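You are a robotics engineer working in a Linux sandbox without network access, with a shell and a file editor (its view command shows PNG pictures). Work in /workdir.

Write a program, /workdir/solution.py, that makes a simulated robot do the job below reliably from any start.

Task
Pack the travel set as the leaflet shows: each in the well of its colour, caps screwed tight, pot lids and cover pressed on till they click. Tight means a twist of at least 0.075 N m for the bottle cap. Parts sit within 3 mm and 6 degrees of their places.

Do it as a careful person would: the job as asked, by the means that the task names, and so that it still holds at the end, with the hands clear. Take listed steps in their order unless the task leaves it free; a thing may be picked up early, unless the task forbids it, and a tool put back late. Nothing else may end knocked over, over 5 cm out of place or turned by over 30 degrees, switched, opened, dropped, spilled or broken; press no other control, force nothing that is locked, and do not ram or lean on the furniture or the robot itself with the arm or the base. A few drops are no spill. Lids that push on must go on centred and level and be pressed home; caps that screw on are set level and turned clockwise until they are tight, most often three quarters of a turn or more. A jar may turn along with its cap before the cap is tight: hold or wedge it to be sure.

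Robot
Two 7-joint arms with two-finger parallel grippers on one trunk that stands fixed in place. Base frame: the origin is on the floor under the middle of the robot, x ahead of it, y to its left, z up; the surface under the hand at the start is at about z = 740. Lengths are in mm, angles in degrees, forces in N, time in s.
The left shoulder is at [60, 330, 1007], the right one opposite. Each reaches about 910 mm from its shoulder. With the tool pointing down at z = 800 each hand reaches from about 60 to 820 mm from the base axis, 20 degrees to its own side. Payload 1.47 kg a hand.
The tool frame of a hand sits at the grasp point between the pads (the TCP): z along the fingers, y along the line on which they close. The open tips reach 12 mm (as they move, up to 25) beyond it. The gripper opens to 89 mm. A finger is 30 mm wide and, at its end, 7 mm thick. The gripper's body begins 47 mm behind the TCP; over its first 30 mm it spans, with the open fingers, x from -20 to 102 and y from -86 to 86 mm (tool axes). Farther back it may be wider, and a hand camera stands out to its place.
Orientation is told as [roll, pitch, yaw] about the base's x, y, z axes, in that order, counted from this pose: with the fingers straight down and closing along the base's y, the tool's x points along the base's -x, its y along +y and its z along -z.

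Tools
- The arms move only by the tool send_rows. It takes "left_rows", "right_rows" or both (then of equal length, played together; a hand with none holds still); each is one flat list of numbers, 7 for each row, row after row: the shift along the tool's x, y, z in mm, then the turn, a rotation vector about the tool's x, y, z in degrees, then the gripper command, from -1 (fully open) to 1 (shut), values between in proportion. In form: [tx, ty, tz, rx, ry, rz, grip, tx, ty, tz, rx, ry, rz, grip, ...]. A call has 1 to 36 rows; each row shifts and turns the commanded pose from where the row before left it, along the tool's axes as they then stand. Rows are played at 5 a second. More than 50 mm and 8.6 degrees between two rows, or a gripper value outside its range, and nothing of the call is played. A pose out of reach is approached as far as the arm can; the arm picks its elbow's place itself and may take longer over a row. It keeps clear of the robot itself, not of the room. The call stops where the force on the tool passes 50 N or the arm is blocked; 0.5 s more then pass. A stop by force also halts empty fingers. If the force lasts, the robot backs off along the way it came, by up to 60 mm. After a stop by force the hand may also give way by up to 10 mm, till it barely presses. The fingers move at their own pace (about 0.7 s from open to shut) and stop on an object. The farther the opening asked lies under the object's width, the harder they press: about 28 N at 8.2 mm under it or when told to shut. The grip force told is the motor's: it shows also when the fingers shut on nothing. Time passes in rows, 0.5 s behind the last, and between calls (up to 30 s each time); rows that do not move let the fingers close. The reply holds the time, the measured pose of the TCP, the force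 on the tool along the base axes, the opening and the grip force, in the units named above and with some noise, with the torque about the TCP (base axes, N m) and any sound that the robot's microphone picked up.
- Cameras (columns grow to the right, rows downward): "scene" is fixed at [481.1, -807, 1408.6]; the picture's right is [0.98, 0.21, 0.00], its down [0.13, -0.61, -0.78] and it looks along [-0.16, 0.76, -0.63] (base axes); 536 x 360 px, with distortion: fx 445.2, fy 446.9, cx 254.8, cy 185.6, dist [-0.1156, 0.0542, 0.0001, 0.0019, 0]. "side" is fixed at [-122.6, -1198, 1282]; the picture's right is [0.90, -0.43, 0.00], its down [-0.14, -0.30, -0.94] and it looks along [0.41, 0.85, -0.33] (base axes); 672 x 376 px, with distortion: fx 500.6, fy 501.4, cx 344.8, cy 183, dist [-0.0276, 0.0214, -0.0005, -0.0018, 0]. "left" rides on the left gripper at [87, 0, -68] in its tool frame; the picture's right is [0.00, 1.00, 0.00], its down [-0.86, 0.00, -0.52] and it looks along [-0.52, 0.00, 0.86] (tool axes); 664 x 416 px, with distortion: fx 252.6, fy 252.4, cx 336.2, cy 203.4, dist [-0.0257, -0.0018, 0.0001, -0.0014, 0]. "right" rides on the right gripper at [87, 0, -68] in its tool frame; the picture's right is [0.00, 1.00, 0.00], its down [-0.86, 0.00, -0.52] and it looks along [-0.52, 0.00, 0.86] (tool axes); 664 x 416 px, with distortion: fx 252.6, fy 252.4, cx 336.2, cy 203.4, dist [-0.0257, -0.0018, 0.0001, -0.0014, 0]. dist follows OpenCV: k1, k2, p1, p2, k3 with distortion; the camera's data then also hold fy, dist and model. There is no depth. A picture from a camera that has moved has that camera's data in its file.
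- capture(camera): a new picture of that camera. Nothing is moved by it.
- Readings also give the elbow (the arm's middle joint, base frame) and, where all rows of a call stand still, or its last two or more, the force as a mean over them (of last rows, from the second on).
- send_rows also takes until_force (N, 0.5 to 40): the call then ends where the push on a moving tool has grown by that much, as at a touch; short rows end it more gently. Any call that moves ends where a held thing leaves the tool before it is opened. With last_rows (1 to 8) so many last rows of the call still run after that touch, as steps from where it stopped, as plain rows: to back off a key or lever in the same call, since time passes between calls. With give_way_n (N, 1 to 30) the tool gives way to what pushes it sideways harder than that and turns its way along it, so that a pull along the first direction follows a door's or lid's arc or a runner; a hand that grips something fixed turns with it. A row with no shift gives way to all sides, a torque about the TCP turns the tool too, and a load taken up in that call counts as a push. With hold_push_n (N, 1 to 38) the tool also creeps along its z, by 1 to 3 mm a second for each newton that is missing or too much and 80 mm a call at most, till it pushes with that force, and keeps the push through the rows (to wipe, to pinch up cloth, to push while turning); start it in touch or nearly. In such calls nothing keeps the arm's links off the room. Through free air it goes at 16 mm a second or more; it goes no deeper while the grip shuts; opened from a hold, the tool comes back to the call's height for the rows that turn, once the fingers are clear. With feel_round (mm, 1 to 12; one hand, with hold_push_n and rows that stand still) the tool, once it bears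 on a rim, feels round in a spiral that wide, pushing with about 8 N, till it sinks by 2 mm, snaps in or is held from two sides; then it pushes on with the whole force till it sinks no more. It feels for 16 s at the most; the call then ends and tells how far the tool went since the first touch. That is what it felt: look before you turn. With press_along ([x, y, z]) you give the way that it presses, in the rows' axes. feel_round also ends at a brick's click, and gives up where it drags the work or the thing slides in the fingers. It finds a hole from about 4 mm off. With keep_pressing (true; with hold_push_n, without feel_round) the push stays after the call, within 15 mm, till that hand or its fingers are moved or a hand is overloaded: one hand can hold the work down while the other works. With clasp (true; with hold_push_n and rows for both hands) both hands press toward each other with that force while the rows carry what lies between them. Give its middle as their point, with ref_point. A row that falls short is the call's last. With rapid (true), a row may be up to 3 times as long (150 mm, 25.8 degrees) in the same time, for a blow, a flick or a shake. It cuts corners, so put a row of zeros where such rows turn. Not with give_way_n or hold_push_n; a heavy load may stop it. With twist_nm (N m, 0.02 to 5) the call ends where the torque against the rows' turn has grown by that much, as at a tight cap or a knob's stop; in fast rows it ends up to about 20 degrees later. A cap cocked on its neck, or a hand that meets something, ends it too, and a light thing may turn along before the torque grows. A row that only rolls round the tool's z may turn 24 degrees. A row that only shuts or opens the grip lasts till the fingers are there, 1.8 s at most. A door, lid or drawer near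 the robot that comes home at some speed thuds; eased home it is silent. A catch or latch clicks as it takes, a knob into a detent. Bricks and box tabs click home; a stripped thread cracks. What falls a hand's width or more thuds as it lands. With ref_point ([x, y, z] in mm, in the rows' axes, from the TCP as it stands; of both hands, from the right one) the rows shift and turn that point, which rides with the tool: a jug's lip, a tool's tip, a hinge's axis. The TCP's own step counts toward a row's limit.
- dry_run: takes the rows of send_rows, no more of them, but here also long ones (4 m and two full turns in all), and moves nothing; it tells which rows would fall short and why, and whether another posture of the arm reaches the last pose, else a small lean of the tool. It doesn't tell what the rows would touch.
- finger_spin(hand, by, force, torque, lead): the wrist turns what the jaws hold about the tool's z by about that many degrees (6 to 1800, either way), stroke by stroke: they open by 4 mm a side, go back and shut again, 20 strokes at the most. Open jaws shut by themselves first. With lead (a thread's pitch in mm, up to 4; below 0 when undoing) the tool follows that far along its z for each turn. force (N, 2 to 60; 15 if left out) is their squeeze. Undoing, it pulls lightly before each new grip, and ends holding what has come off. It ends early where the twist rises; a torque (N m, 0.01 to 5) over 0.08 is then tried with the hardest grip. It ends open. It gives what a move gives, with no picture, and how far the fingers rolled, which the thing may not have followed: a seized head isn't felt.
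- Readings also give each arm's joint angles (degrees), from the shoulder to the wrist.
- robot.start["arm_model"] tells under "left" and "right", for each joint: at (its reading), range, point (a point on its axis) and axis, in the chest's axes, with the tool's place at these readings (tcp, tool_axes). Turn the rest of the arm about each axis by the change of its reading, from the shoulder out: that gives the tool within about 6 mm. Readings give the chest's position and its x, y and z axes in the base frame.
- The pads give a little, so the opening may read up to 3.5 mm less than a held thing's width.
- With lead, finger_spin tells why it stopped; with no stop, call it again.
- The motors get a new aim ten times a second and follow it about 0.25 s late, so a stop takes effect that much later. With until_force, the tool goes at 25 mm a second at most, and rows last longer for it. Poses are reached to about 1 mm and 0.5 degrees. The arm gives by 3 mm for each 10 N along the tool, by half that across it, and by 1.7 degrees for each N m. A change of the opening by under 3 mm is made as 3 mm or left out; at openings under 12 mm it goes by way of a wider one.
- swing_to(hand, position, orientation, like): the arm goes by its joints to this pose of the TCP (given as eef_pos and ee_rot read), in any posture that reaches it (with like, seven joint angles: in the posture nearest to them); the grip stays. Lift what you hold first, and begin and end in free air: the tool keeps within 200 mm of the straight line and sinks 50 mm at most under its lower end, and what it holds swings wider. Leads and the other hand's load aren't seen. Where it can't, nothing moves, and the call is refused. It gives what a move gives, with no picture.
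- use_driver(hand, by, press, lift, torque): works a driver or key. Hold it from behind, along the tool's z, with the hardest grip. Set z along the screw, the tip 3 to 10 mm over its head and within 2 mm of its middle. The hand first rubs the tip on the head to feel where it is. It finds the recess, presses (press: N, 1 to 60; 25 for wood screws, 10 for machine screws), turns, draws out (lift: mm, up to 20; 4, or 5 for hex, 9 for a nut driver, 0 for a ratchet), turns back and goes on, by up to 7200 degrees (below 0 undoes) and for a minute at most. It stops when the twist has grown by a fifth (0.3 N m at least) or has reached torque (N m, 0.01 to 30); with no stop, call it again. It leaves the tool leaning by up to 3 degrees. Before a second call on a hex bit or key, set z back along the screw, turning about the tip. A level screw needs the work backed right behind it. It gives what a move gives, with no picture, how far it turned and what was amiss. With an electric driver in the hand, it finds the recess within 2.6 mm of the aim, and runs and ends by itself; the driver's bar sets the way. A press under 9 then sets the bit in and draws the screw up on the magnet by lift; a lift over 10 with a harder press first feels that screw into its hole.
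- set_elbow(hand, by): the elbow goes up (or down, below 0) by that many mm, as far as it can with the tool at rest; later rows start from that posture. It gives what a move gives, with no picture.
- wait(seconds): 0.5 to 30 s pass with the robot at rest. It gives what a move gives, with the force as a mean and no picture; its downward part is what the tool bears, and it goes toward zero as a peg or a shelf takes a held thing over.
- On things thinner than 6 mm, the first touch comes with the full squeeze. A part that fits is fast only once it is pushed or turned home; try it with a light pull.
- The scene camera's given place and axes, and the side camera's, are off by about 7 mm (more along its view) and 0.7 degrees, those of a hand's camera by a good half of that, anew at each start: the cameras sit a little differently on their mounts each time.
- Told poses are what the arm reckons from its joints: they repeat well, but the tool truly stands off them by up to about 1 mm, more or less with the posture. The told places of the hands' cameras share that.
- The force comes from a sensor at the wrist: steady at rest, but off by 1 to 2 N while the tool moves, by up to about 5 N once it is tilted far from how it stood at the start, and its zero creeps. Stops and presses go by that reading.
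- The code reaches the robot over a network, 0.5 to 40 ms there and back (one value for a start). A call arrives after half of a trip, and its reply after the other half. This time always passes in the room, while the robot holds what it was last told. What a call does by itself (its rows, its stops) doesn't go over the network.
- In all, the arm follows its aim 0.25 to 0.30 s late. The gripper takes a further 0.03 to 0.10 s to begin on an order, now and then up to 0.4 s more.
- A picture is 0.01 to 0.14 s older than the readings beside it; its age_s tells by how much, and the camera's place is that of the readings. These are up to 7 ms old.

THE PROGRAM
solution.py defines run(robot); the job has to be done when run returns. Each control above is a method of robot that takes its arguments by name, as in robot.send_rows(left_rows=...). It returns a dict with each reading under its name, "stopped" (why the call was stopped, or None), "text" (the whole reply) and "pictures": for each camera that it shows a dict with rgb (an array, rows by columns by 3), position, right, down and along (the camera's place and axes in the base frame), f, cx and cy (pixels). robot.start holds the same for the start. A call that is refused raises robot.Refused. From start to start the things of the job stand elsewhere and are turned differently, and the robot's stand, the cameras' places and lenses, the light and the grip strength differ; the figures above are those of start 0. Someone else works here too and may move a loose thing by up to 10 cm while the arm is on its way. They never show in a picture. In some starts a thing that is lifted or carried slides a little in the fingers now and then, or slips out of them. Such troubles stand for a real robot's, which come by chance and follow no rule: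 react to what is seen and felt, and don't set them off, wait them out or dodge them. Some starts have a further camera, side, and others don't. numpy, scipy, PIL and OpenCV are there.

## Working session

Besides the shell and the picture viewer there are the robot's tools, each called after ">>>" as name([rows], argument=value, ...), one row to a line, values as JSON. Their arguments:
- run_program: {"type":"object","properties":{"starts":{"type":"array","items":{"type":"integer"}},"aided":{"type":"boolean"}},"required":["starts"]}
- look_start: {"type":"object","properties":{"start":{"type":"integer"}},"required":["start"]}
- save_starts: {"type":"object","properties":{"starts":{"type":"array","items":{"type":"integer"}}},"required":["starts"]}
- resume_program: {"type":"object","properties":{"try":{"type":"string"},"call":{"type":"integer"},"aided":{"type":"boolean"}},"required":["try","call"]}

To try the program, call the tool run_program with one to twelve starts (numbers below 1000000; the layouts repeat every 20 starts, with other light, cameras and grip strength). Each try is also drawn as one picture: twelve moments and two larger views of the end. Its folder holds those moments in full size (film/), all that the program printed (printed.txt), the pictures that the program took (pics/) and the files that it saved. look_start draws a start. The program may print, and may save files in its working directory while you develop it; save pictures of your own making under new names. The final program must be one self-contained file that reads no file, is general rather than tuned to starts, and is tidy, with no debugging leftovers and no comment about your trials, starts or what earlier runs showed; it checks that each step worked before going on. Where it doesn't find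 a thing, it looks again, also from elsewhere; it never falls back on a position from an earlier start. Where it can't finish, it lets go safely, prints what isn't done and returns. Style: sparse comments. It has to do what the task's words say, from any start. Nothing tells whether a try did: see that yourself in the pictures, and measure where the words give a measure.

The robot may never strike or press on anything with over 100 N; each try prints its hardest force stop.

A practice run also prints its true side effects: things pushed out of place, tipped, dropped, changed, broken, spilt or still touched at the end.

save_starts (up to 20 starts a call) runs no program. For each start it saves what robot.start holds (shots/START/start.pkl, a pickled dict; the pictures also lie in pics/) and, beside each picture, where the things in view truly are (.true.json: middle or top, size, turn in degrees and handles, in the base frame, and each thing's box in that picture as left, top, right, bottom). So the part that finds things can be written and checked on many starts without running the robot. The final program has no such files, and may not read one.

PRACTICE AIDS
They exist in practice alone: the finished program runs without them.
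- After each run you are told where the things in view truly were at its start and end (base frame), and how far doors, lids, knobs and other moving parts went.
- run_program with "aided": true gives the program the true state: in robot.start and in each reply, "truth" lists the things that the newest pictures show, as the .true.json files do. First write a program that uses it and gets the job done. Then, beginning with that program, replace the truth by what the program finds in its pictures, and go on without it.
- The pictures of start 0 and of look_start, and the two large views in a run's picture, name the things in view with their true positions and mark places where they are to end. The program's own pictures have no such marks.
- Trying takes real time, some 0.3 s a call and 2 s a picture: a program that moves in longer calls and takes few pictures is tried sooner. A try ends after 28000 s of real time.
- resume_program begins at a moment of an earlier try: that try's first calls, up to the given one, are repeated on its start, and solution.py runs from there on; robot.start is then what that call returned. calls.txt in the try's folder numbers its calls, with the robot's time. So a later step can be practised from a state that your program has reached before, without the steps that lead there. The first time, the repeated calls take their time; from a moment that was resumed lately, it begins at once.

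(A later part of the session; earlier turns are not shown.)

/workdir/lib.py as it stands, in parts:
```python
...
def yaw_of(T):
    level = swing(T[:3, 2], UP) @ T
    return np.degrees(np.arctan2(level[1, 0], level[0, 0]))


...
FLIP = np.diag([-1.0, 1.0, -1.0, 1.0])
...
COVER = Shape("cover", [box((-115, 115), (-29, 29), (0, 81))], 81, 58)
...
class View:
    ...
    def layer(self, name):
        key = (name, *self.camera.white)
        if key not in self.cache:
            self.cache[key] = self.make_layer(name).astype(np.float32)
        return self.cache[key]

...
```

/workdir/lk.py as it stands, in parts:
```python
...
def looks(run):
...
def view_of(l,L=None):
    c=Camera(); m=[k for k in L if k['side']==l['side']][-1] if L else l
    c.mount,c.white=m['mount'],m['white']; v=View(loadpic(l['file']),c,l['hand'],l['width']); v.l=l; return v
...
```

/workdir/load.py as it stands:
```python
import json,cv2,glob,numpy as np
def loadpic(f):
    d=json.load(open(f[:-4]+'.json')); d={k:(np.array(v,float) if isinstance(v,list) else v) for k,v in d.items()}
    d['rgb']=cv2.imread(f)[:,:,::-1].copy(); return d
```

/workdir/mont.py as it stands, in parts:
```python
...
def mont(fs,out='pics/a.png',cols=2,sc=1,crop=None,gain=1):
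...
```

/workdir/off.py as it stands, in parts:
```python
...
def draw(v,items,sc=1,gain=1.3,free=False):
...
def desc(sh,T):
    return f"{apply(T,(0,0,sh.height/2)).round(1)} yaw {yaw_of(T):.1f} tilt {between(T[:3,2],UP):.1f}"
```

```bash
cd /workdir && sed -n 420,560p src/d_job.py; cat dev.py res.py lk.py lg.sh t10.py; ls runs
```

```text
    # the cover

    def study_cover(self):
        middle = COVER.middle(self.cover.T)
        arm = min(self.arms, key=lambda a: norm(middle[:2] - a.shoulder))
        arm.opening = WIDEST
        views = self.close_views(arm, middle, ((90, 10), (180, 0), (270, 10), (20, -10)), 300)
        found = find_cover(views)
        if not found.good:
            raise Trouble("the cover couldn't be measured")
        self.measure_case(views)
        self.cover.T = closed_end_first(views, found.T) if leaning(found.T) > 45 else found.T

    def free_spot(self, part, yaw):
        """An upright pose on the board, well away from the other things."""
        points = cKDTree(self.obstacles(part)[:, :2])
        outline = part.shape.skin[part.shape.skin[:, 2] < 5][::3]
        best, least = None, np.inf
        for spot in apply(self.board, box(np.arange(-130, 131, 10), np.arange(-130, 131, 10), (6,))):
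            T = standing(spot, yaw)
            foot = apply(T, outline)
            room = points.query(foot[:, :2])[0].min()
            edge = (np.array([150, 145]) - abs(apply(inv(self.board), foot)[:, :2])).min()
            cost = -min(room, 45) - 3 * min(edge, 10) + norm(spot[:2] - (370, self.board[1, 3])) / 20
            if cost < least:
                best, least = T, cost
        return best

    def set_aside(self, arm):
        """Stands what the hand holds on a free spot, and finds it there."""
        part = arm.part
        hand = self.hand_for(arm, self.free_spot(part, yaw_of(self.board)))
        self.other(arm).park()
        arm.travel(hand)
        arm.feel(hand, 30, 10, 1.5)
        arm.release()
        arm.rise()
        part.T = standing((*part.T[:2, 3], FLOOR), yaw_of(part.T))
        found = fit(part.shape, part.colour, [arm.look()], part.T, LEVEL, (12, 8, 5, 3, 2), self.things([part]))
        if found.good:
            part.T = found.T

    def hand_over_cover(self):
        """Turns the cover by a quarter: one hand lifts it by its sides, the other takes it by what is to be up."""
        cover, T = self.cover, self.cover.T
        obstacles, options = self.obstacles(cover), []
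        for arm in self.arms:
            heading = np.degrees(np.arctan2(T[1, 2], T[0, 2])) - 90 * arm.sign
            hand = tool(COVER.middle(T) + (0, 0, 26), heading) @ pose((60, 0, 0))
            if hand_gap(hand, WIDEST, obstacles) > 0:
                options.append((arm, hand))
        giver, hand = self.choose(sorted(options, key=lambda o: abs(o[0].wrist_at(o[1]))))
        taker = self.other(giver)
        giver.opening = WIDEST
        giver.travel(self.above(hand))
        self.recheck(cover, giver.look())
        if giver.feel(hand, 24) > 4:
            raise Trouble("the fingers met something at the cover")
        giver.take(cover, 81)
        meeting = np.array([400.0, -20.0, 930.0])
        slant = pose(turn=(-45 * giver.sign, 0, 0))
        offer = shifted(slant @ tool((0, 0, 0), 180), meeting) @ pose((60, 0, -26))
        giver.move(shifted(giver.aim, (0, 0, 30)), step=10)
        giver.move(raised(giver.aim, 940), tool(meeting + (60, 0, 10), 180), offer)
        fetch = shifted(inv(slant) @ tool((0, 0, 0), 180), meeting) @ pose((0, 0, -37))
        taker.opening = 78
        taker.move(tool((400, 260 * taker.sign, 1040), 180), fetch @ pose((0, 0, -90)))
        cover.T = giver.at @ giver.in_hand
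        if taker.feel(fetch, 30) > 6:
            raise Trouble("the fingers met something at the cover")
        taker.take(cover, 58)
        self.level_in_hand(taker)
        giver.release(20)
        giver.move(giver.aim @ pose((0, 0, -75)), step=15)
        giver.move(tool((400, 280 * giver.sign, 1020), 180))
        taker.move(tool(meeting + (0, 0, 30), 180))
        self.set_aside(taker)

    # the whole

    def lies_flat(self, part):
        return leaning(part.T) < 1 and abs(part.T[2, 3] - self.ground(part.T[:3, 3])) < 1

    def pack(self, part):
        if part.stage == LOOSE:
            if part.T is None:
                raise Trouble(f"the {part} wasn't found")
            if part is self.cover:
                self.study_cover()
                if leaning(part.T) > 45:
                    self.hand_over_cover()
                    self.study_cover()
            if part.shape in (CAP, LID) and not self.lies_flat(part):
                self.pick(part)
                self.set_aside(part.arm)
            self.pick(part)
            self.put_in(part)
            self.confirm(part)
        if part.stage == SET:
            (self.screw if part.shape is CAP else self.press)(part)
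            self.confirm(part)

    def let_go(self):
        for arm in self.arms:
            arm.relax()
            if not arm.part:
                arm.grip(max(arm.opening, arm.width + 10))
            arm.rise()
        for arm in self.arms:
            if arm.part:
                self.set_aside(arm)

    def work(self):
        self.set_up()
        for part in self.parts + [self.cover]:
            for attempt in range(6):
                try:
                    self.pack(part)
                    break
                except Trouble as trouble:
                    print(trouble)
                    self.let_go()
                    self.survey(attempt)
            else:
                raise Trouble(f"gave up on the {part}")


def run(robot):
    job = Job(robot)
    try:
        job.work()
    except (Trouble, robot.Refused) as trouble:
        print("Not done:", trouble)
    for arm in job.arms:
        arm.park()
np.set_printoptions(suppress=True)
import sys as _sys, time as _time
_L=open('log.txt','w'); _N=[0,0.0]
def _log(*a): print(f"[{_N[0]} {_N[1]:.0f}s]",*a,file=_L,flush=True)
def _d(sh,T): return f"{sh.middle(T).round(1)} y{yaw_of(T):.1f} t{leaning(T):.1f}"
_fit=fit
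def fit(shape,colour,views,T,*a,**k):
    f=_fit(shape,colour,views,T,*a,**k); who=_sys._getframe(1).f_code.co_name
    if who in ('<listcomp>','<genexpr>'): who=_sys._getframe(2).f_code.co_name
    if who not in ('find_part','settle','find_cover','in_fingers'):
        ax=k.get('axes'); d=shape.middle(f.T)-shape.middle(T); r=turn_of(f.T@inv(T))
        if ax is not None: d=d@ax[:3,:3]; r=r@ax[:3,:3]
        _log('   fit',who,colour or '',shape.name,len(views),_d(shape,f.T),'d',d.round(1),r.round(1),f"s{f.score:.2f} n{f.count}")
    return f
def _wrap(cls,name,post):
    o=getattr(cls,name)
    def w(self,*a,**k):
        r=o(self,*a,**k); post(self,r,*a); return r
    setattr(cls,name,w)
_wrap(Arm,'feel',lambda s,r,*a:_log('   feel',_sys._getframe(2).f_code.co_name,s.side,s.at[:3,3].round(1),f"left {r:.1f}",'off',apply(inv(a[0]),s.at[:3,3])[:2].round(1),s.force))
_wrap(Arm,'take',lambda s,r,*a:_log('   take',s.part,s.side,f"w{s.width} yaw {yaw_of(s.at@FLIP):.0f} j7 {s.wrist}",s.part.shape.middle(s.in_hand).round(1)))
_inf=Job.in_fingers
def _i2(arm,view):
    r=_inf(arm,view); (lambda:None)(); _c=lambda:0
    if _sys._getframe(1).f_code.co_name=='check_hold':
        b=arm.seen_in_hand; c=np.vstack(arm.part.shape.pieces); _log('   HOLD',arm.part,f"slid {norm(apply(r.T,c)-apply(b.T,c),axis=1).max():.1f} s{b.score:.2f}>{r.score:.2f}")
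    return r
Job.in_fingers=staticmethod(_i2)
_wrap(Job,'find_loose',lambda s,r,*a:[_log('   found',p,None if p.T is None else _d(p.shape,p.T)) for p in s.parts+[s.cover] if p.stage==0])
_ti=Trouble.__init__
def _t(self,*a): _log('TROUBLE',*a); _ti(self,*a)
Trouble.__init__=_t
_pack=Job.pack
def _p(self,part): _log('PACK',part); return _pack(self,part)
Job.pack=_p
import pickle as _pk
_look=Arm.look; _JOB=[]; _ji=Job.__init__
def _j(self,r): _JOB.append(self); _ji(self,r)
Job.__init__=_j
_LK=open('looks.pkl','wb')
def _lk(self):
    v=_look(self); J=_JOB[0]
    _pk.dump(dict(call=_N[0],side=self.side,told=v.told,hand=self.at,width=self.width,mount=self.camera.mount,white=self.camera.white,case=J.case,board=J.board,
      parts=[(p.shape.name,p.colour,p.well,p.T,p.stage) for p in J.parts+[J.cover]],held=str(self.part),in_hand=self.in_hand,truth=_TR.get('now'),who=_sys._getframe(1).f_code.co_name),_LK); _LK.flush()
    return v
Arm.look=_lk
_TR={'last':{}}
def _truth(o,n):
    tr=o.get('truth')
    if not tr or not _JOB: return
    tr=tr['things'] if isinstance(tr,dict) else tr
    _TR['now']=tr
    for a in _JOB[0].arms:
        if a.part and n=='capture' and a.side in o['pictures']:
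            c=a.part.shape.middle(a.at@a.in_hand); ts=[t for t in tr if t['name'].endswith(a.part.shape.name)]
            if ts:
                t=min(ts,key=lambda t:norm(c-t['centre'])); _log('   TRUE held',a.part,'off',((t['centre']-c)@a.at[:3,:3]).round(1),'tilt',t['tilt'],'est',round(leaning(a.at@a.in_hand)))
    if n=='capture':
        for t in tr:
            if 'centre' not in t or t['name'].split()[-1] not in ('cap','lid','pot','bottle','cover','case'): continue
            seen=_TR['last'].setdefault(t['name'],[])
            if _N[0]>50 and t['centre'][2]<800 and all(norm(np.subtract(t['centre'],c))>6 for c in seen) and not any(a.part and norm(a.part.shape.middle(a.at@a.in_hand)-t['centre'])<8 for a in _JOB[0].arms) and (abs(apply(inv(_JOB[0].case),t['centre'])[1])>8 or 'case' in t['name']):
                _log('   TRUE new',t['name'],t['centre'],'tilt',t['tilt'])
            seen.append(t['centre'])
class _Proxy:
    def __init__(s,r): s.r=r; s.start=r.start; s.Refused=r.Refused; s.f=open('calls_full.txt','w')
    def __getattr__(s,n):
        def call(**k):
            o=getattr(s.r,n)(**k); _N[0]+=1; _N[1]=o.get('clock',_N[1])
            side='left' if 'left_rows' in k or k.get('camera')=='left' else 'right'
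            fr=_sys._getframe(1); names=[]
            while fr and len(names)<4: names.append(fr.f_code.co_name); fr=fr.f_back
            heard=[l for l in o['text'].splitlines() if l.startswith('heard')]
            if n=='dry_run':
                line=o['text'][:200]
                if 'short' in line: _log('   dry',side,names[2],line[line.find('('):])
            elif n=='capture': line=''
            else: line=f"{o[side+'_eef_pos']} {o[side+'_ee_rot']} F{o[side+'_contact_force']} M{o[side+'_moment']} w{o[side+'_grip_width']} f{o[side+'_finger_force']} j{o[side+'_joint angles']} {o['stopped'] or ''} {heard or ''}"
            print(_N[0],n,side,'<'.join(names[1:]),line,file=s.f,flush=True)
            _truth(o,n)
            if heard: _log('   ',heard,names[1:])
            if o['stopped'] and 'until_force' not in k: _log('   stop',names[1:],o['stopped'][:150],o[side+'_moment'])
            return o
        return call
_run=run
def run(robot):
    _run(_Proxy(robot)); _log('END')
def restore(robot, run, call):
    looks=[]
    with open(f'/workdir/runs/{run}/looks.pkl','rb') as f:
        try:
            while True: looks.append(_pk.load(f))
        except EOFError: pass
    looks=[l for l in looks if l['call']<=call]
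    robot.start.setdefault('pictures',{})
    J=Job(robot); L=looks[-1]; S={s.name:s for s in (BOTTLE,POT,CAP,LID,COVER)}
    J.case,J.board=L['case'],L['board']; J.views=[]; J.first_views=[]
    for n,c,w,T,st in L['parts'][:-1]:
        base=next((p for p in J.parts if p.colour==c),None)
        J.parts.append(Part(S[n],c,w,base,T,st))
    J.cover.T,J.cover.stage=L['parts'][-1][3:]
    for a in J.arms:
        l=[l for l in looks if l['side']==a.side][-1]
        a.camera.mount,a.camera.white=l['mount'],l['white']; a.opening=a.width
        if l is L and L['held']!='None':
            a.part=next(p for p in J.parts+[J.cover] if str(p)==L['held']); a.in_hand=L['in_hand']; a.seen_in_hand=Fit(a.in_hand,.9,50); a.part.arm=a; a.held_width=a.width; a.opening=0
    return J
def part_named(J,n): return next(p for p in J.parts+[J.cover] if str(p)==n)
from off import *
import pickle
def looks(run):
    L=[]
    with open(f'runs/{run}/looks.pkl','rb') as f:
        try:
            while True: L.append(pickle.load(f))
        except EOFError: pass
    fs=sorted([f for f in glob.glob(f'runs/{run}/pics/*_left.png')+glob.glob(f'runs/{run}/pics/*_right.png') if not os.path.basename(f).startswith('000')],key=lambda f:int(os.path.basename(f).split('_')[0]))
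    assert len(fs)==len(L),(len(fs),len(L))
    for l,f in zip(L,fs): l['file']=f
    return L
def view_of(l,L=None):
    c=Camera(); m=[k for k in L if k['side']==l['side']][-1] if L else l
    c.mount,c.white=m['mount'],m['white']; v=View(loadpic(l['file']),c,l['hand'],l['width']); v.l=l; return v
SH={s.name:s for s in (BOTTLE,POT,CAP,LID,COVER)}
#!/bin/bash
# lg.sh run [pattern]
grep -E "${2:-TROUBLE|END|dry|stop}" runs/$1/log.txt | sed 's/  */ /g; s/\[ /[/g; s/ \]/]/g' | cut -c1-${3:-150}
def run(robot):
    robot=_Proxy(robot); J=restore(robot,'019_start17',808)
    arm=next(a for a in J.arms if a.part); part=arm.part
    for off,yaw in (((0,0),0),((1.5,0),0),((-1.5,0),0),((0,1.5),0),((0,-1.5),0),((0,0),1),((3,0),0),((-3,0),0),((0,3),0),((0,-3),0),((2,2),-1)):
        view=J.see_case(arm,lambda:J.hand_for(arm,J.seat(part,SET_HEIGHT)))
        f=J.in_fingers(arm,view); D=inv(arm.in_hand)@f.T
        hand=J.hand_for(arm,J.seat(part,SET_HEIGHT)@pose((*off,0),(0,0,yaw)))
        l=arm.feel(hand,13,0,1.2); o=[f"{off,yaw} hold {(f.T-arm.in_hand)[[0,2],3].round(1)} {turn_of(D)[1]:.1f} L{l:.1f}"]
        def st(n):
            d=apply(inv(hand),arm.at[:3,3]); o.append(f"{n} {-d[2]:.1f} ({d[0]:.1f},{d[1]:.1f}) F{arm.force[2]:.0f} M{(arm.moment@arm.at[:3,:3])[1]:.2f}"); return -d[2]
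        if l>2.2:
            arm.send([arm.row()]*6,hold_push_n=4); l=st('push')
        if l>2.2:
            arm.send([arm.row(turn=(0,0,-.7))]*2+[arm.row(turn=(0,0,.7))]*4+[arm.row(turn=(0,0,-.7))]*2,hold_push_n=4); l=st('twist')
        if l>2.2:
            c=np.vstack([[0,0,0],ring(2.5,0,10),ring(2.5,0,10)[:1],[0,0,0]])
            arm.send([arm.row(d) for d in np.diff(c,axis=0)],hold_push_n=4); l=st('circle')
        print(' | '.join(o))
        arm.relax(); arm.rise()
002_start0
003_start2
004_start0
005_start0
006_start0
007_start0
008_start0
009_start0
010_start12
011_start0
011_start2
012_start10
012_start13
012_start17
012_start5
012_start8
012_start9
013_start0
014_start0
015_start13
015_start17
015_start2
015_start5
016_start13
017_start13
018_start13
019_start1
019_start17
019_start2
019_start5
020_start5
021_start5
022_start17
```

```bash
cd /workdir && cat off.py truth.py mont.py; ./lg.sh 019_start5 "TROUBLE|END|dry|stop|PACK cover|cover" 170 | tail -50
```

```text
import glob,json,time,os,re
from lib import *
from load import loadpic
from mont import mont
from truth import truth
_c=np.eye(4); _c[:3,3]=[87,0,-68]; _r=np.array([0,1,0.]); _a=unit(np.array([-.515,0,.857])); _c[:3,:3]=np.stack([_r,np.cross(_a,_r),_a],1)
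def mkview(f,cams,opening=88.8):
    p=loadpic(f); side='left' if 'left' in os.path.basename(f) else 'right'
    T=np.eye(4); T[:3]=np.stack([p['right'],p['down'],p['along'],p['position']],1)
    v=View(p,cams[side],T@inv(_c),opening); v.name=os.path.basename(f)[:-4]; v.side=side; return v
def views(run,cams): return [mkview(f,cams) for f in sorted(glob.glob(f'runs/{run}/pics/*_left.png')+glob.glob(f'runs/{run}/pics/*_right.png'))]
def draw(v,items,sc=1,gain=1.3,free=False):
    im=np.clip(v.raw[:,:,::-1]*gain,0,255).astype(np.uint8)
    if free: im[v.free==0]=im[v.free==0]//2+np.uint8([60,0,0])
    im=cv2.resize(im,None,fx=sc,fy=sc,interpolation=cv2.INTER_CUBIC)
    for sh,T in items:
        if sh is CASE: P=[apply(T,CASE_POINTS)]
        else: P=[v.outline(apply(T,p))[0] for p in sh.pieces]+([apply(T,ring(sh.foil,sh.height,24))] if sh.foil else [])
        for u in v.project(np.vstack(P)):
            if abs(u).max()<3000: cv2.circle(im,tuple(((u+.5)*sc-.5).round().astype(int)),0 if sc<2 else 1,(0,0,255),-1)
    return im
def desc(sh,T):
    return f"{apply(T,(0,0,sh.height/2)).round(1)} yaw {yaw_of(T):.1f} tilt {between(T[:3,2],UP):.1f}"
import json,glob,pickle
def truth(s):
    seen={}
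    for f in sorted(glob.glob(f'shots/{s}/pics/*.true.json')):
        for t in json.load(open(f))['things']:
            seen[(t['name'],tuple(t.get('centre',t.get('top',[0]))))]=t
    return list(seen.values())
if __name__=='__main__':
    for s in range(4,20):
        st=pickle.load(open(f'shots/{s}/start.pkl','rb'))
        print('==',s,len(st['pictures']),st['left_eef_pos'],st['right_eef_pos'])
        o=[]
        for t in sorted(truth(s),key=lambda t:t['name']):
            if 'size' not in t: o.append(str(t)); continue
            o.append(f"{t['name'].split()[-1]}{tuple(int(x) for x in t['centre'])}y{int(t['yaw'])}"+(f" T{t['tilt']}" if t['tilt'] else '')+ (str(t['size']) if t['name'].split()[-1] not in ('cap','lid','pot','bottle','cover','case','board','leaflet') else ''))
        print('   ','; '.join(o).replace(', ',','))
import cv2,sys,glob,numpy as np
def mont(fs,out='pics/a.png',cols=2,sc=1,crop=None,gain=1):
    ims=[cv2.imread(f) if isinstance(f,str) else f for f in fs]
    if crop: ims=[i[crop[1]:crop[3],crop[0]:crop[2]] for i in ims]
    ims=[cv2.resize(i,None,fx=sc,fy=sc,interpolation=cv2.INTER_CUBIC if sc>1 else cv2.INTER_AREA) for i in ims]
    h=max(i.shape[0] for i in ims); w=max(i.shape[1] for i in ims)
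    ims=[np.pad(i,((0,h-i.shape[0]),(0,w-i.shape[1]),(0,0))) for i in ims]
    while len(ims)%cols: ims.append(ims[0]*0)
    cv2.imwrite(out,np.clip(np.vstack([np.hstack(ims[i:i+cols]) for i in range(0,len(ims),cols)])*float(gain),0,255).astype(np.uint8))
[712 964s] take cover right w58.0 yaw -90 j7 -47.9 [-31.3 0. 36.2]
[713 964s] TRUE held cover off [1. -0. -0.1] tilt 180 est 0
[713 964s] fit learn_hold cover 1 [350. -105.4 785.9] y-90.2 t0.2 d [-0.4 0. 0.] [0. 0. 0.] s0.70 n78
[716 967s] TRUE held cover off [0.7 0.1 -0.9] tilt 180 est 0
[716 967s] HOLD cover slid 0.5 s0.74>0.91
[717 968s] TROUBLE the right arm was stopped on its way
[734 991s] fit set_aside cover 1 [350.1 -118.8 786.5] y-89.5 t0.0 d [0.8 -3.9 -0.] [-0. 0. 0.3] s0.78 n163
[760 1021s] found cover [350. -115.6 785.8] y-89.2 t0.1
[760 1021s] PACK cover
[776 1048s] fit recheck cover 1 [350.2 -115.8 786.] y-89.5 t0.1 d [0.2 -0.7 -0.] [0. 0. 0.] s0.98 n207
[782 1057s] take cover right w58.4 yaw -89 j7 -50.2 [-31.9 0. 35.8]
[783 1057s] TRUE held cover off [0.8 -0.6 -1.] tilt 180 est 0
[783 1057s] fit learn_hold cover 1 [350.7 -116.3 786.] y-89.1 t0.1 d [-0.5 0.1 -0.] [0. 0. 0.] s0.71 n78
[786 1060s] TRUE held cover off [1.7 -0.6 -0.9] tilt 180 est 0
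[786 1060s] HOLD cover slid 0.3 s0.79>0.80
[787 1062s] TROUBLE the right arm was stopped on its way
[804 1084s] fit set_aside cover 1 [348.9 -118.4 786.5] y-90.1 t0.0 d [0.1 -3.6 -0.] [-0. 0. 0.1] s0.75 n157
[824 1105s] found cover [348.5 -114.4 786.2] y-90.0 t0.1
[824 1105s] PACK cover
[840 1133s] fit recheck cover 1 [349. -114.8 786.] y-90.0 t0.0 d [0. -0.6 -0.] [0. 0. 0.2] s0.90 n188
[846 1142s] take cover right w58.0 yaw -90 j7 -48.9 [-32.4 0. 36.5]
[847 1142s] TRUE held cover off [0.8 0. -0.] tilt 180 est 0
[847 1142s] fit learn_hold cover 1 [349.1 -115.2 786.] y-90.1 t0.2 d [-0.4 0.2 0.] [0. 0. 0.] s0.73 n81
[850 1144s] TRUE held cover off [0.6 -0.6 -0.8] tilt 180 est 0
[850 1144s] HOLD cover slid 0.8 s0.74>0.86
[851 1146s] TROUBLE the right arm was stopped on its way
[869 1170s] fit set_aside cover 1 [349.3 -117.3 786.5] y-90.1 t0.0 d [0.6 -2.6 -0.] [-0. 0. 0.] s0.72 n151
[895 1200s] found cover [348.8 -114.5 786.5] y-90.0 t0.2
[895 1200s] PACK cover
[911 1227s] fit recheck cover 1 [349.4 -114.8 785.9] y-90.2 t0.1 d [0.2 -0.6 -0.] [0. -0. -0.] s0.95 n198
[917 1236s] take cover right w58.0 yaw -90 j7 -48.5 [-31.8 0. 37.5]
[918 1236s] TRUE held cover off [0.8 -0.7 -0.1] tilt 180 est 0
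[918 1236s] fit learn_hold cover 1 [349.8 -114.8 785.8] y-90.2 t0.3 d [0.1 0.2 0.] [0. 0. 0.] s0.75 n85
[921 1239s] TRUE held cover off [2.7 -0.6 5.3] tilt 176 est 0
[921 1239s] HOLD cover slid 0.4 s0.81>0.46
[922 1240s] TROUBLE the right arm was stopped on its way
[940 1264s] fit set_aside cover 1 [349. -117.4 786.5] y-89.6 t0.0 d [0.4 -2. -0.] [0. -0. 0.7] s0.84 n177
[960 1285s] found cover [348.5 -116.9 785.9] y-89.7 t0.1
[960 1285s] PACK cover
[976 1313s] fit recheck cover 1 [349. -117.6 785.8] y-89.9 t0.1 d [-0.4 -1.1 -0.] [0. 0. -0.1] s0.95 n199
[982 1321s] take cover right w58.0 yaw -90 j7 -48.6 [-32.1 0. 36.5]
[983 1321s] TRUE held cover off [1.6 0. -0.3] tilt 180 est 0
[983 1321s] fit learn_hold cover 1 [349. -117.5 785.7] y-89.8 t0.1 d [0. -0. 0.] [-0. -0. -0.] s0.93 n103
[986 1324s] TRUE held cover off [0.9 0.3 -0.7] tilt 180 est 0
[986 1324s] HOLD cover slid 0.3 s0.88>0.83
[987 1326s] TROUBLE the right arm was stopped on its way
[1005 1349s] fit set_aside cover 1 [349.5 -118.8 786.5] y-89.9 t0.0 d [0.5 -4.2 -0.] [-0. 0. 0.1] s0.87 n180
[1031 1380s] found cover [349.5 -115.1 786.2] y-89.8 t0.0
[1031 1380s] TROUBLE gave up on the cover
[1033 1391s] END
```

```bash
cd /workdir && cat > v5.py <<'EOF'
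from lk import *
L=looks('019_start5')
for l in L:
    if 560<l['call']<712: print(l['call'],l['side'],l['who'],l['hand'][:3,3].round(0),round(yaw_of(l['hand']@FLIP)), l['parts'][-1][3] is not None and desc(COVER,l['parts'][-1][3]), [ (t['centre'],t['tilt'],t['yaw']) for t in l['truth'] if 'cover' in t['name']], l['parts'][-1][3][:3,2].round(2))
EOF
python v5.py; ./lg.sh 019_start5 "." 170 | awk -F'[][ ]' '$2>575 && $2<712' | head -60
```

```text
564 right confirm [ 455. -165.  870.] -92 [ 566.7 -159.9  774.7] yaw 97.4 tilt 90.0 [([567.0, -160.0, 775.0], 90, -83.0)] [0.99 0.13 0.  ]
581 right confirm [ 452. -167.  872.] -92 [ 566.7 -159.9  774.7] yaw 97.4 tilt 90.0 [([567.0, -160.0, 775.0], 90, -83.0)] [0.99 0.13 0.  ]
584 right look_from [ 567. -185.  989.] -90 [ 566.7 -159.9  774.7] yaw 97.4 tilt 90.0 [([567.0, -160.0, 775.0], 90, -83.0)] [0.99 0.13 0.  ]
587 right look_from [ 578. -159.  989.] 180 [ 566.7 -159.9  774.7] yaw 97.4 tilt 90.0 [([567.0, -160.0, 775.0], 90, -83.0)] [0.99 0.13 0.  ]
590 right look_from [ 566. -134.  988.] 90 [ 566.7 -159.9  774.7] yaw 97.4 tilt 90.0 [([567.0, -160.0, 775.0], 90, -83.0)] [0.99 0.13 0.  ]
593 right look_from [ 520. -142.  984.] -20 [ 566.7 -159.9  774.7] yaw 97.4 tilt 90.0 [([567.0, -160.0, 775.0], 90, -83.0)] [0.99 0.13 0.  ]
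596 right hand_over_cover [ 574. -220.  858.] 97 [ 567.2 -160.2  773.5] yaw 97.3 tilt 90.0 [([567.0, -160.0, 775.0], 90, -83.0)] [0.99 0.13 0.  ]
626 left set_aside [ 349. -114.  865.] 90 [ 348.9 -115.   786.5] yaw 90.0 tilt 0.0 [([349.0, -116.0, 786.0], 180, -90.0)] [0. 0. 1.]
630 right look_from [ 348. -140.  999.] -90 [ 348.1 -114.8  786.5] yaw 90.0 tilt 0.0 [([349.0, -116.0, 786.0], 180, -90.0)] [-0. -0.  1.]
633 right look_from [ 361. -114. 1000.] 180 [ 348.1 -114.8  786.5] yaw 90.0 tilt 0.0 [([349.0, -116.0, 786.0], 180, -90.0)] [-0. -0.  1.]
636 right look_from [348. -89. 998.] 90 [ 348.1 -114.8  786.5] yaw 90.0 tilt 0.0 [([349.0, -116.0, 786.0], 180, -90.0)] [-0. -0.  1.]
639 right look_from [302. -97. 994.] -20 [ 348.1 -114.8  786.5] yaw 90.0 tilt 0.0 [([349.0, -116.0, 786.0], 180, -90.0)] [-0. -0.  1.]
642 right pick [349. -84. 867.] -90 [ 349.  -115.6  785.9] yaw -89.9 tilt 0.1 [([349.0, -116.0, 786.0], 180, -90.0)] [-0. -0.  1.]
649 right learn_hold [349. -84. 822.] -90 [ 349.1 -116.5  785.8] yaw -89.9 tilt 0.1 [([349.0, -115.0, 786.0], 180, -90.0)] [-0. -0.  1.]
652 right see_case [457. -88. 921.] -92 [ 349.1 -116.5  785.8] yaw -89.9 tilt 0.1 [([456.0, -119.0, 886.0], 180, -92.0)] [-0. -0.  1.]
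670 right set_aside [349. -72. 864.] -90 [ 349.5 -104.2  786.5] yaw -90.1 tilt 0.0 [([350.0, -104.0, 786.0], 180, -90.0)] [0. 0. 1.]
675 left look_from [ 400.  150. 1040.] 100 [ 349.8 -108.   786.5] yaw -90.1 tilt 0.0 [([350.0, -104.0, 786.0], 180, -90.0)] [0. 0. 1.]
678 left look_from [ 400.  150. 1040.] 180 [ 349.8 -108.   786.5] yaw -90.1 tilt 0.0 [([350.0, -104.0, 786.0], 180, -90.0)] [0. 0. 1.]
681 left look_from [ 399.  150. 1040.] -90 [ 349.8 -108.   786.5] yaw -90.1 tilt 0.0 [([350.0, -104.0, 786.0], 180, -90.0)] [0. 0. 1.]
684 right look_from [ 399. -230. 1039.] -100 [ 349.8 -108.   786.5] yaw -90.1 tilt 0.0 [([350.0, -104.0, 786.0], 180, -90.0)] [0. 0. 1.]
687 right look_from [ 399. -230. 1040.] 180 [ 349.8 -108.   786.5] yaw -90.1 tilt 0.0 [([350.0, -104.0, 786.0], 180, -90.0)] [0. 0. 1.]
690 right look_from [ 400. -230. 1040.] 90 [ 349.8 -108.   786.5] yaw -90.1 tilt 0.0 [([350.0, -104.0, 786.0], 180, -90.0)] [0. 0. 1.]
694 right look_from [ 349. -130.  998.] -90 [ 349.6 -104.9  785.7] yaw -90.0 tilt 0.0 [([350.0, -104.0, 786.0], 180, -90.0)] [ 0. -0.  1.]
697 right look_from [ 362. -104.  999.] -180 [ 349.6 -104.9  785.7] yaw -90.0 tilt 0.0 [([350.0, -104.0, 786.0], 180, -90.0)] [ 0. -0.  1.]
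700 right look_from [350. -80. 998.] 90 [ 349.6 -104.9  785.7] yaw -90.0 tilt 0.0 [([350.0, -104.0, 786.0], 180, -90.0)] [ 0. -0.  1.]
703 right look_from [304. -88. 994.] -20 [ 349.6 -104.9  785.7] yaw -90.0 tilt 0.0 [([350.0, -104.0, 786.0], 180, -90.0)] [ 0. -0.  1.]
706 right pick [350. -72. 867.] -90 [ 350.1 -104.3  785.9] yaw -90.0 tilt 0.0 [([350.0, -104.0, 786.0], 180, -90.0)] [-0. -0.  1.]
[576 765s] ['heard: snap'] ['press', 'pack', '_p']
[581 770s] fit measure_case case 1 [455.2 -122.3 758.] y-91.7 t0.0 d [-0.4 -0.4 -0.] [0. -0. -0.1] s0.87 n269
[581 770s] fit measure_case case 1 [455.2 -122.3 758.] y-91.7 t0.0 d [-0.4 -0.4 -0.] [0. -0. -0.1] s0.87 n270
[581 770s] fit sits purple lid 1 [453.6 -165.1 786.] y-91.7 t0.0 d [-0.3 -0. -0.] [-0. -0. 0.] s0.97 n30
[581 770s] PACK cover
[593 787s] fit measure_case case 4 [456.2 -121.6 758.] y-91.8 t0.0 d [1. 0.7 0.] [0. -0. -0.] s0.95 n756
[593 787s] fit measure_case case 4 [456.2 -121.6 758.] y-91.8 t0.0 d [1. 0.7 0.] [0. -0. -0.] s0.95 n756
[596 795s] fit recheck cover 1 [567.1 -158.8 773.5] y97.3 t90.0 d [-0.1 1.4 0.] [-0. -0. 0.] s0.94 n176
[601 801s] feel hand_over_cover right [574.8 -219.3 800.4] left 0.9 off [-0.4 -0.1] [0.5 -0.6 0.3]
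[602 802s] take cover right w80.8 yaw 97 j7 92.2 [-61.1 0. 27.]
[610 819s] feel hand_over_cover left [399.7 5.9 956.] left -0.3 off [-0.3 0.1] [1. -0.5 0.7]
[611 820s] take cover left w58.0 yaw 180 j7 -16.7 [0.1 0. 36.3]
[623 842s] feel set_aside left [349. -115. 827.6] left 5.1 off [0.6 0.1] [0.4 -0.1 1.4]
[626 844s] TRUE new case cover [349.0, -116.0, 786.0] tilt 180
[626 844s] fit set_aside cover 1 [348.1 -114.8 786.5] y90.0 t0.0 d [-0.8 0.3 -0.] [0. -0. 0.] s0.99 n173
[639 867s] fit measure_case case 4 [455.4 -121.1 758.] y-91.9 t0.0 d [-0.7 0.4 0.] [0. -0. -0.1] s0.88 n748
[639 867s] fit measure_case case 4 [455.4 -121.1 758.] y-91.8 t0.0 d [-0.8 0.4 0.] [0. -0. -0.1] s0.87 n742
[642 870s] fit recheck cover 1 [349.1 -116.5 785.8] y-89.9 t0.1 d [0.1 -0.9 -0.] [0. -0. -0.] s0.94 n197
[647 877s] feel pick right [349. -84.1 821.5] left -1.1 off [0.4 -0.] [0.4 -0.3 -0.3]
[648 879s] take cover right w58.0 yaw -90 j7 -49.7 [-32.5 0. 35.8]
[649 879s] TRUE held cover off [1.5 -0.1 -0.2] tilt 180 est 0
[649 879s] fit learn_hold cover 1 [348.9 -116.4 785.8] y-89.9 t0.1 d [0. -0.1 0.] [-0. 0. -0.] s0.83 n91
[652 882s] TRUE held cover off [1.3 0.1 -0.2] tilt 180 est 0
[652 882s] fit measure_case case 1 [455.2 -121.3 758.] y-91.8 t0.0 d [-0.2 -0.2 -0.] [0. 0. 0.] s0.88 n312
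[652 882s] fit measure_case case 1 [455.2 -121.3 758.] y-91.8 t0.0 d [-0.2 -0.2 -0.] [0. 0. 0.1] s0.87 n309
[652 882s] HOLD cover slid 1.6 s0.91>0.71
[653 883s] TROUBLE the right arm was stopped on its way
[667 904s] feel set_aside right [349.6 -71.7 811.5] left -10.4 off [0.4 0.3] [0.4 -0.4 -0.3]
[670 906s] TRUE new case cover [350.0, -104.0, 786.0] tilt 180
[670 906s] fit set_aside cover 1 [349.8 -108. 786.5] y-90.1 t0.0 d [0.3 -3.9 -0.] [-0. 0. -0.] s0.80 n167
[690 926s] fit measure_case case 6 [455.7 -121.3 758.] y-91.6 t0.0 d [0.5 0.1 -0.] [-0. -0. 0.3] s0.83 n779
[690 926s] fit measure_case case 6 [455.7 -121.3 758.] y-91.6 t0.0 d [0.5 0.1 -0.] [-0. -0. 0.3] s0.83 n777
[690 926s] found cover [349.6 -104.9 785.7] y-90.0 t0.0
[690 926s] PACK cover
[703 951s] fit measure_case case 4 [455.8 -120.8 758.] y-91.6 t0.0 d [0. 0.4 0.] [0. -0. -0.1] s0.84 n703
[703 951s] fit measure_case case 4 [455.7 -120.8 758.] y-91.6 t0.0 d [0. 0.4 0.] [0. -0. -0.1] s0.83 n698
[706 955s] fit recheck cover 1 [349.8 -105. 785.9] y-90.1 t0.0 d [-0.3 -0.7 -0.] [0. 0. -0.1] s0.92 n193
[711 962s] feel pick right [350.2 -73.4 822.3] left -0.3 off [-0.4 0.3] [0.3 -0.4 0.3]
```

```bash
cd /workdir && cat > v5.py <<'EOF'
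from lk import *
L=looks('019_start5')
vs=[view_of(l) for l in L if 583<l['call']<594]
T=[l for l in L if l['call']==596][0]['parts'][-1][3]
ims=[]
for v in vs:
    t=v.layer('tint'); im=cv2.applyColorMap(np.clip((cv2.blur(t,(3,3))+2)*18,0,255).astype(np.uint8),cv2.COLORMAP_JET)
    ims+= [draw(v,[(COVER,T)],gain=1.6),im]
mont(ims,cols=2,sc=0.9)
EOF
python v5.py
```

```text
(no output)
```

View /workdir/pics/a.png

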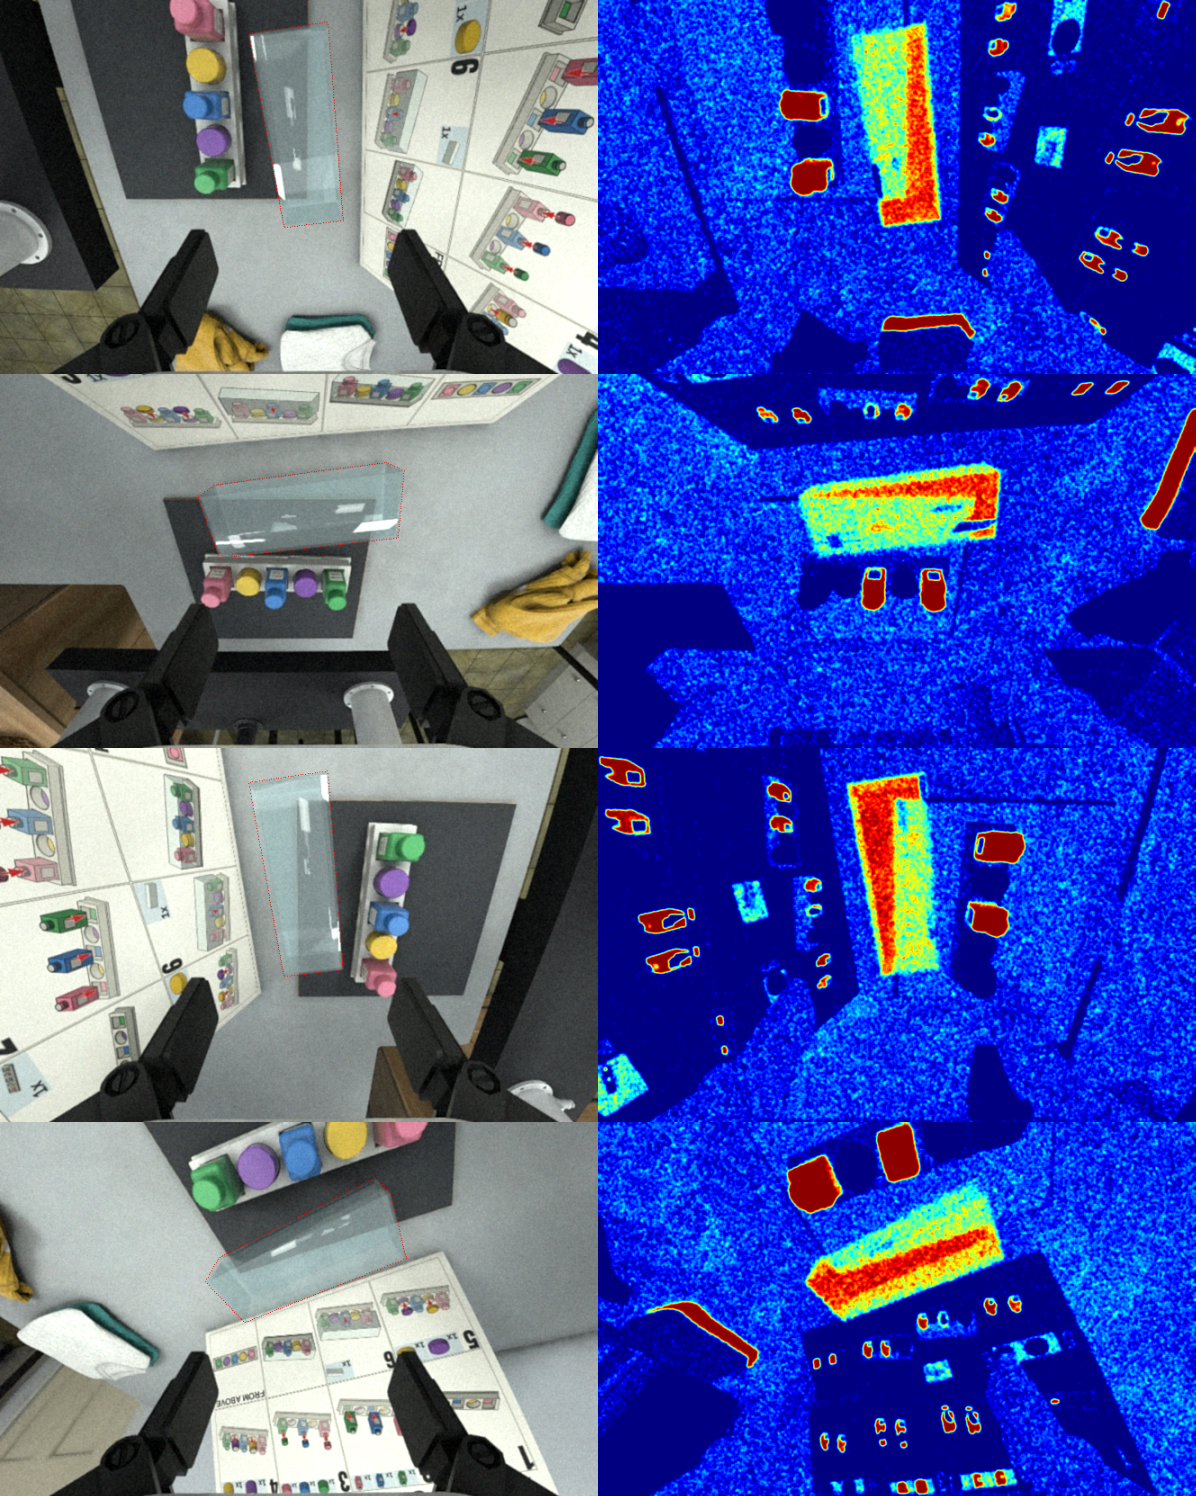

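```bash
cd /workdir && cat prep.py v4.py; ls runs/012_start5 runs/012_start5/pics | head -40; ls runs/*/looks.pkl
```

```text
from off import *
def prep(run,n=None):
    cams={'left':Camera(),'right':Camera()}; vs=views(run,cams)[:n]
    c=find_case(vs[:8])
    for s in cams:
        w=[v for v in vs if v.side==s]; k=calibrate(cams[s],w,c.T); balance(cams[s],w,k.T)
    return cams,vs,k.T
from prep import *
import sys,pickle
def survey_n(run):
    try:
        c=int([l for l in open(f'runs/{run}/log.txt') if 'PACK' in l][0][1:].split()[0])
        return 2+sum(1 for l in open(f'runs/{run}/calls_full.txt') if ' capture ' in l and int(l.split()[0])<=c)
    except FileNotFoundError: return None
for run in sys.argv[1:]:
    cams,vs,case=prep(run,survey_n(run)); tr=truth(int(run.split('start')[1])%20)
    def near(sh,T):
        c=apply(T,(0,0,sh.height/2)); t=min((t for t in tr if t['name'].endswith(sh.name)),key=lambda t:norm(c-t['centre']))
        return f"{(c-t['centre']).round(1)} t{between(T[:3,2],UP):.0f}/{t['tilt']}"
    b=find_board(vs); print(run,len(vs),'board',near(BOARD,b.T),round(b.score,2),round(yaw_of(b.T),1))
    for i,col in enumerate(well_colours(vs,case)):
        taken=[(CASE,case)]; o=[]
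        for sh in ((POT,LID) if i%2 else (BOTTLE,CAP)):
            f=find_part(vs,sh,col,taken,b.T); taken.append((sh,f.T))
            o.append(f"{col} {sh.name} {near(sh,f.T)} s{f.score:.2f}")
        print('   ',' | '.join(o).replace('  ',' '))
runs/012_start5:
calls.txt
film
film.png
pics
printed.txt
solution.py

runs/012_start5/pics:
000_left.json
000_left.png
000_right.json
000_right.png
000_scene.json
000_scene.png
000_side.json
000_side.png
003_left.json
003_left.png
004_right.json
004_right.png
006_left.json
006_left.png
007_right.json
007_right.png
010_left.json
010_left.png
011_right.json
011_right.png
014_right.json
014_right.png
017_right.json
017_right.png
019_right.json
019_right.png
022_right.json
022_right.png
026_left.json
026_left.png
028_left.json
runs/015_start13/looks.pkl
runs/015_start17/looks.pkl
runs/015_start2/looks.pkl
runs/015_start5/looks.pkl
runs/016_start13/looks.pkl
runs/017_start13/looks.pkl
runs/018_start13/looks.pkl
runs/019_start1/looks.pkl
runs/019_start17/looks.pkl
runs/019_start2/looks.pkl
runs/019_start5/looks.pkl
runs/020_start5/looks.pkl
runs/021_start5/looks.pkl
runs/022_start17/looks.pkl
```

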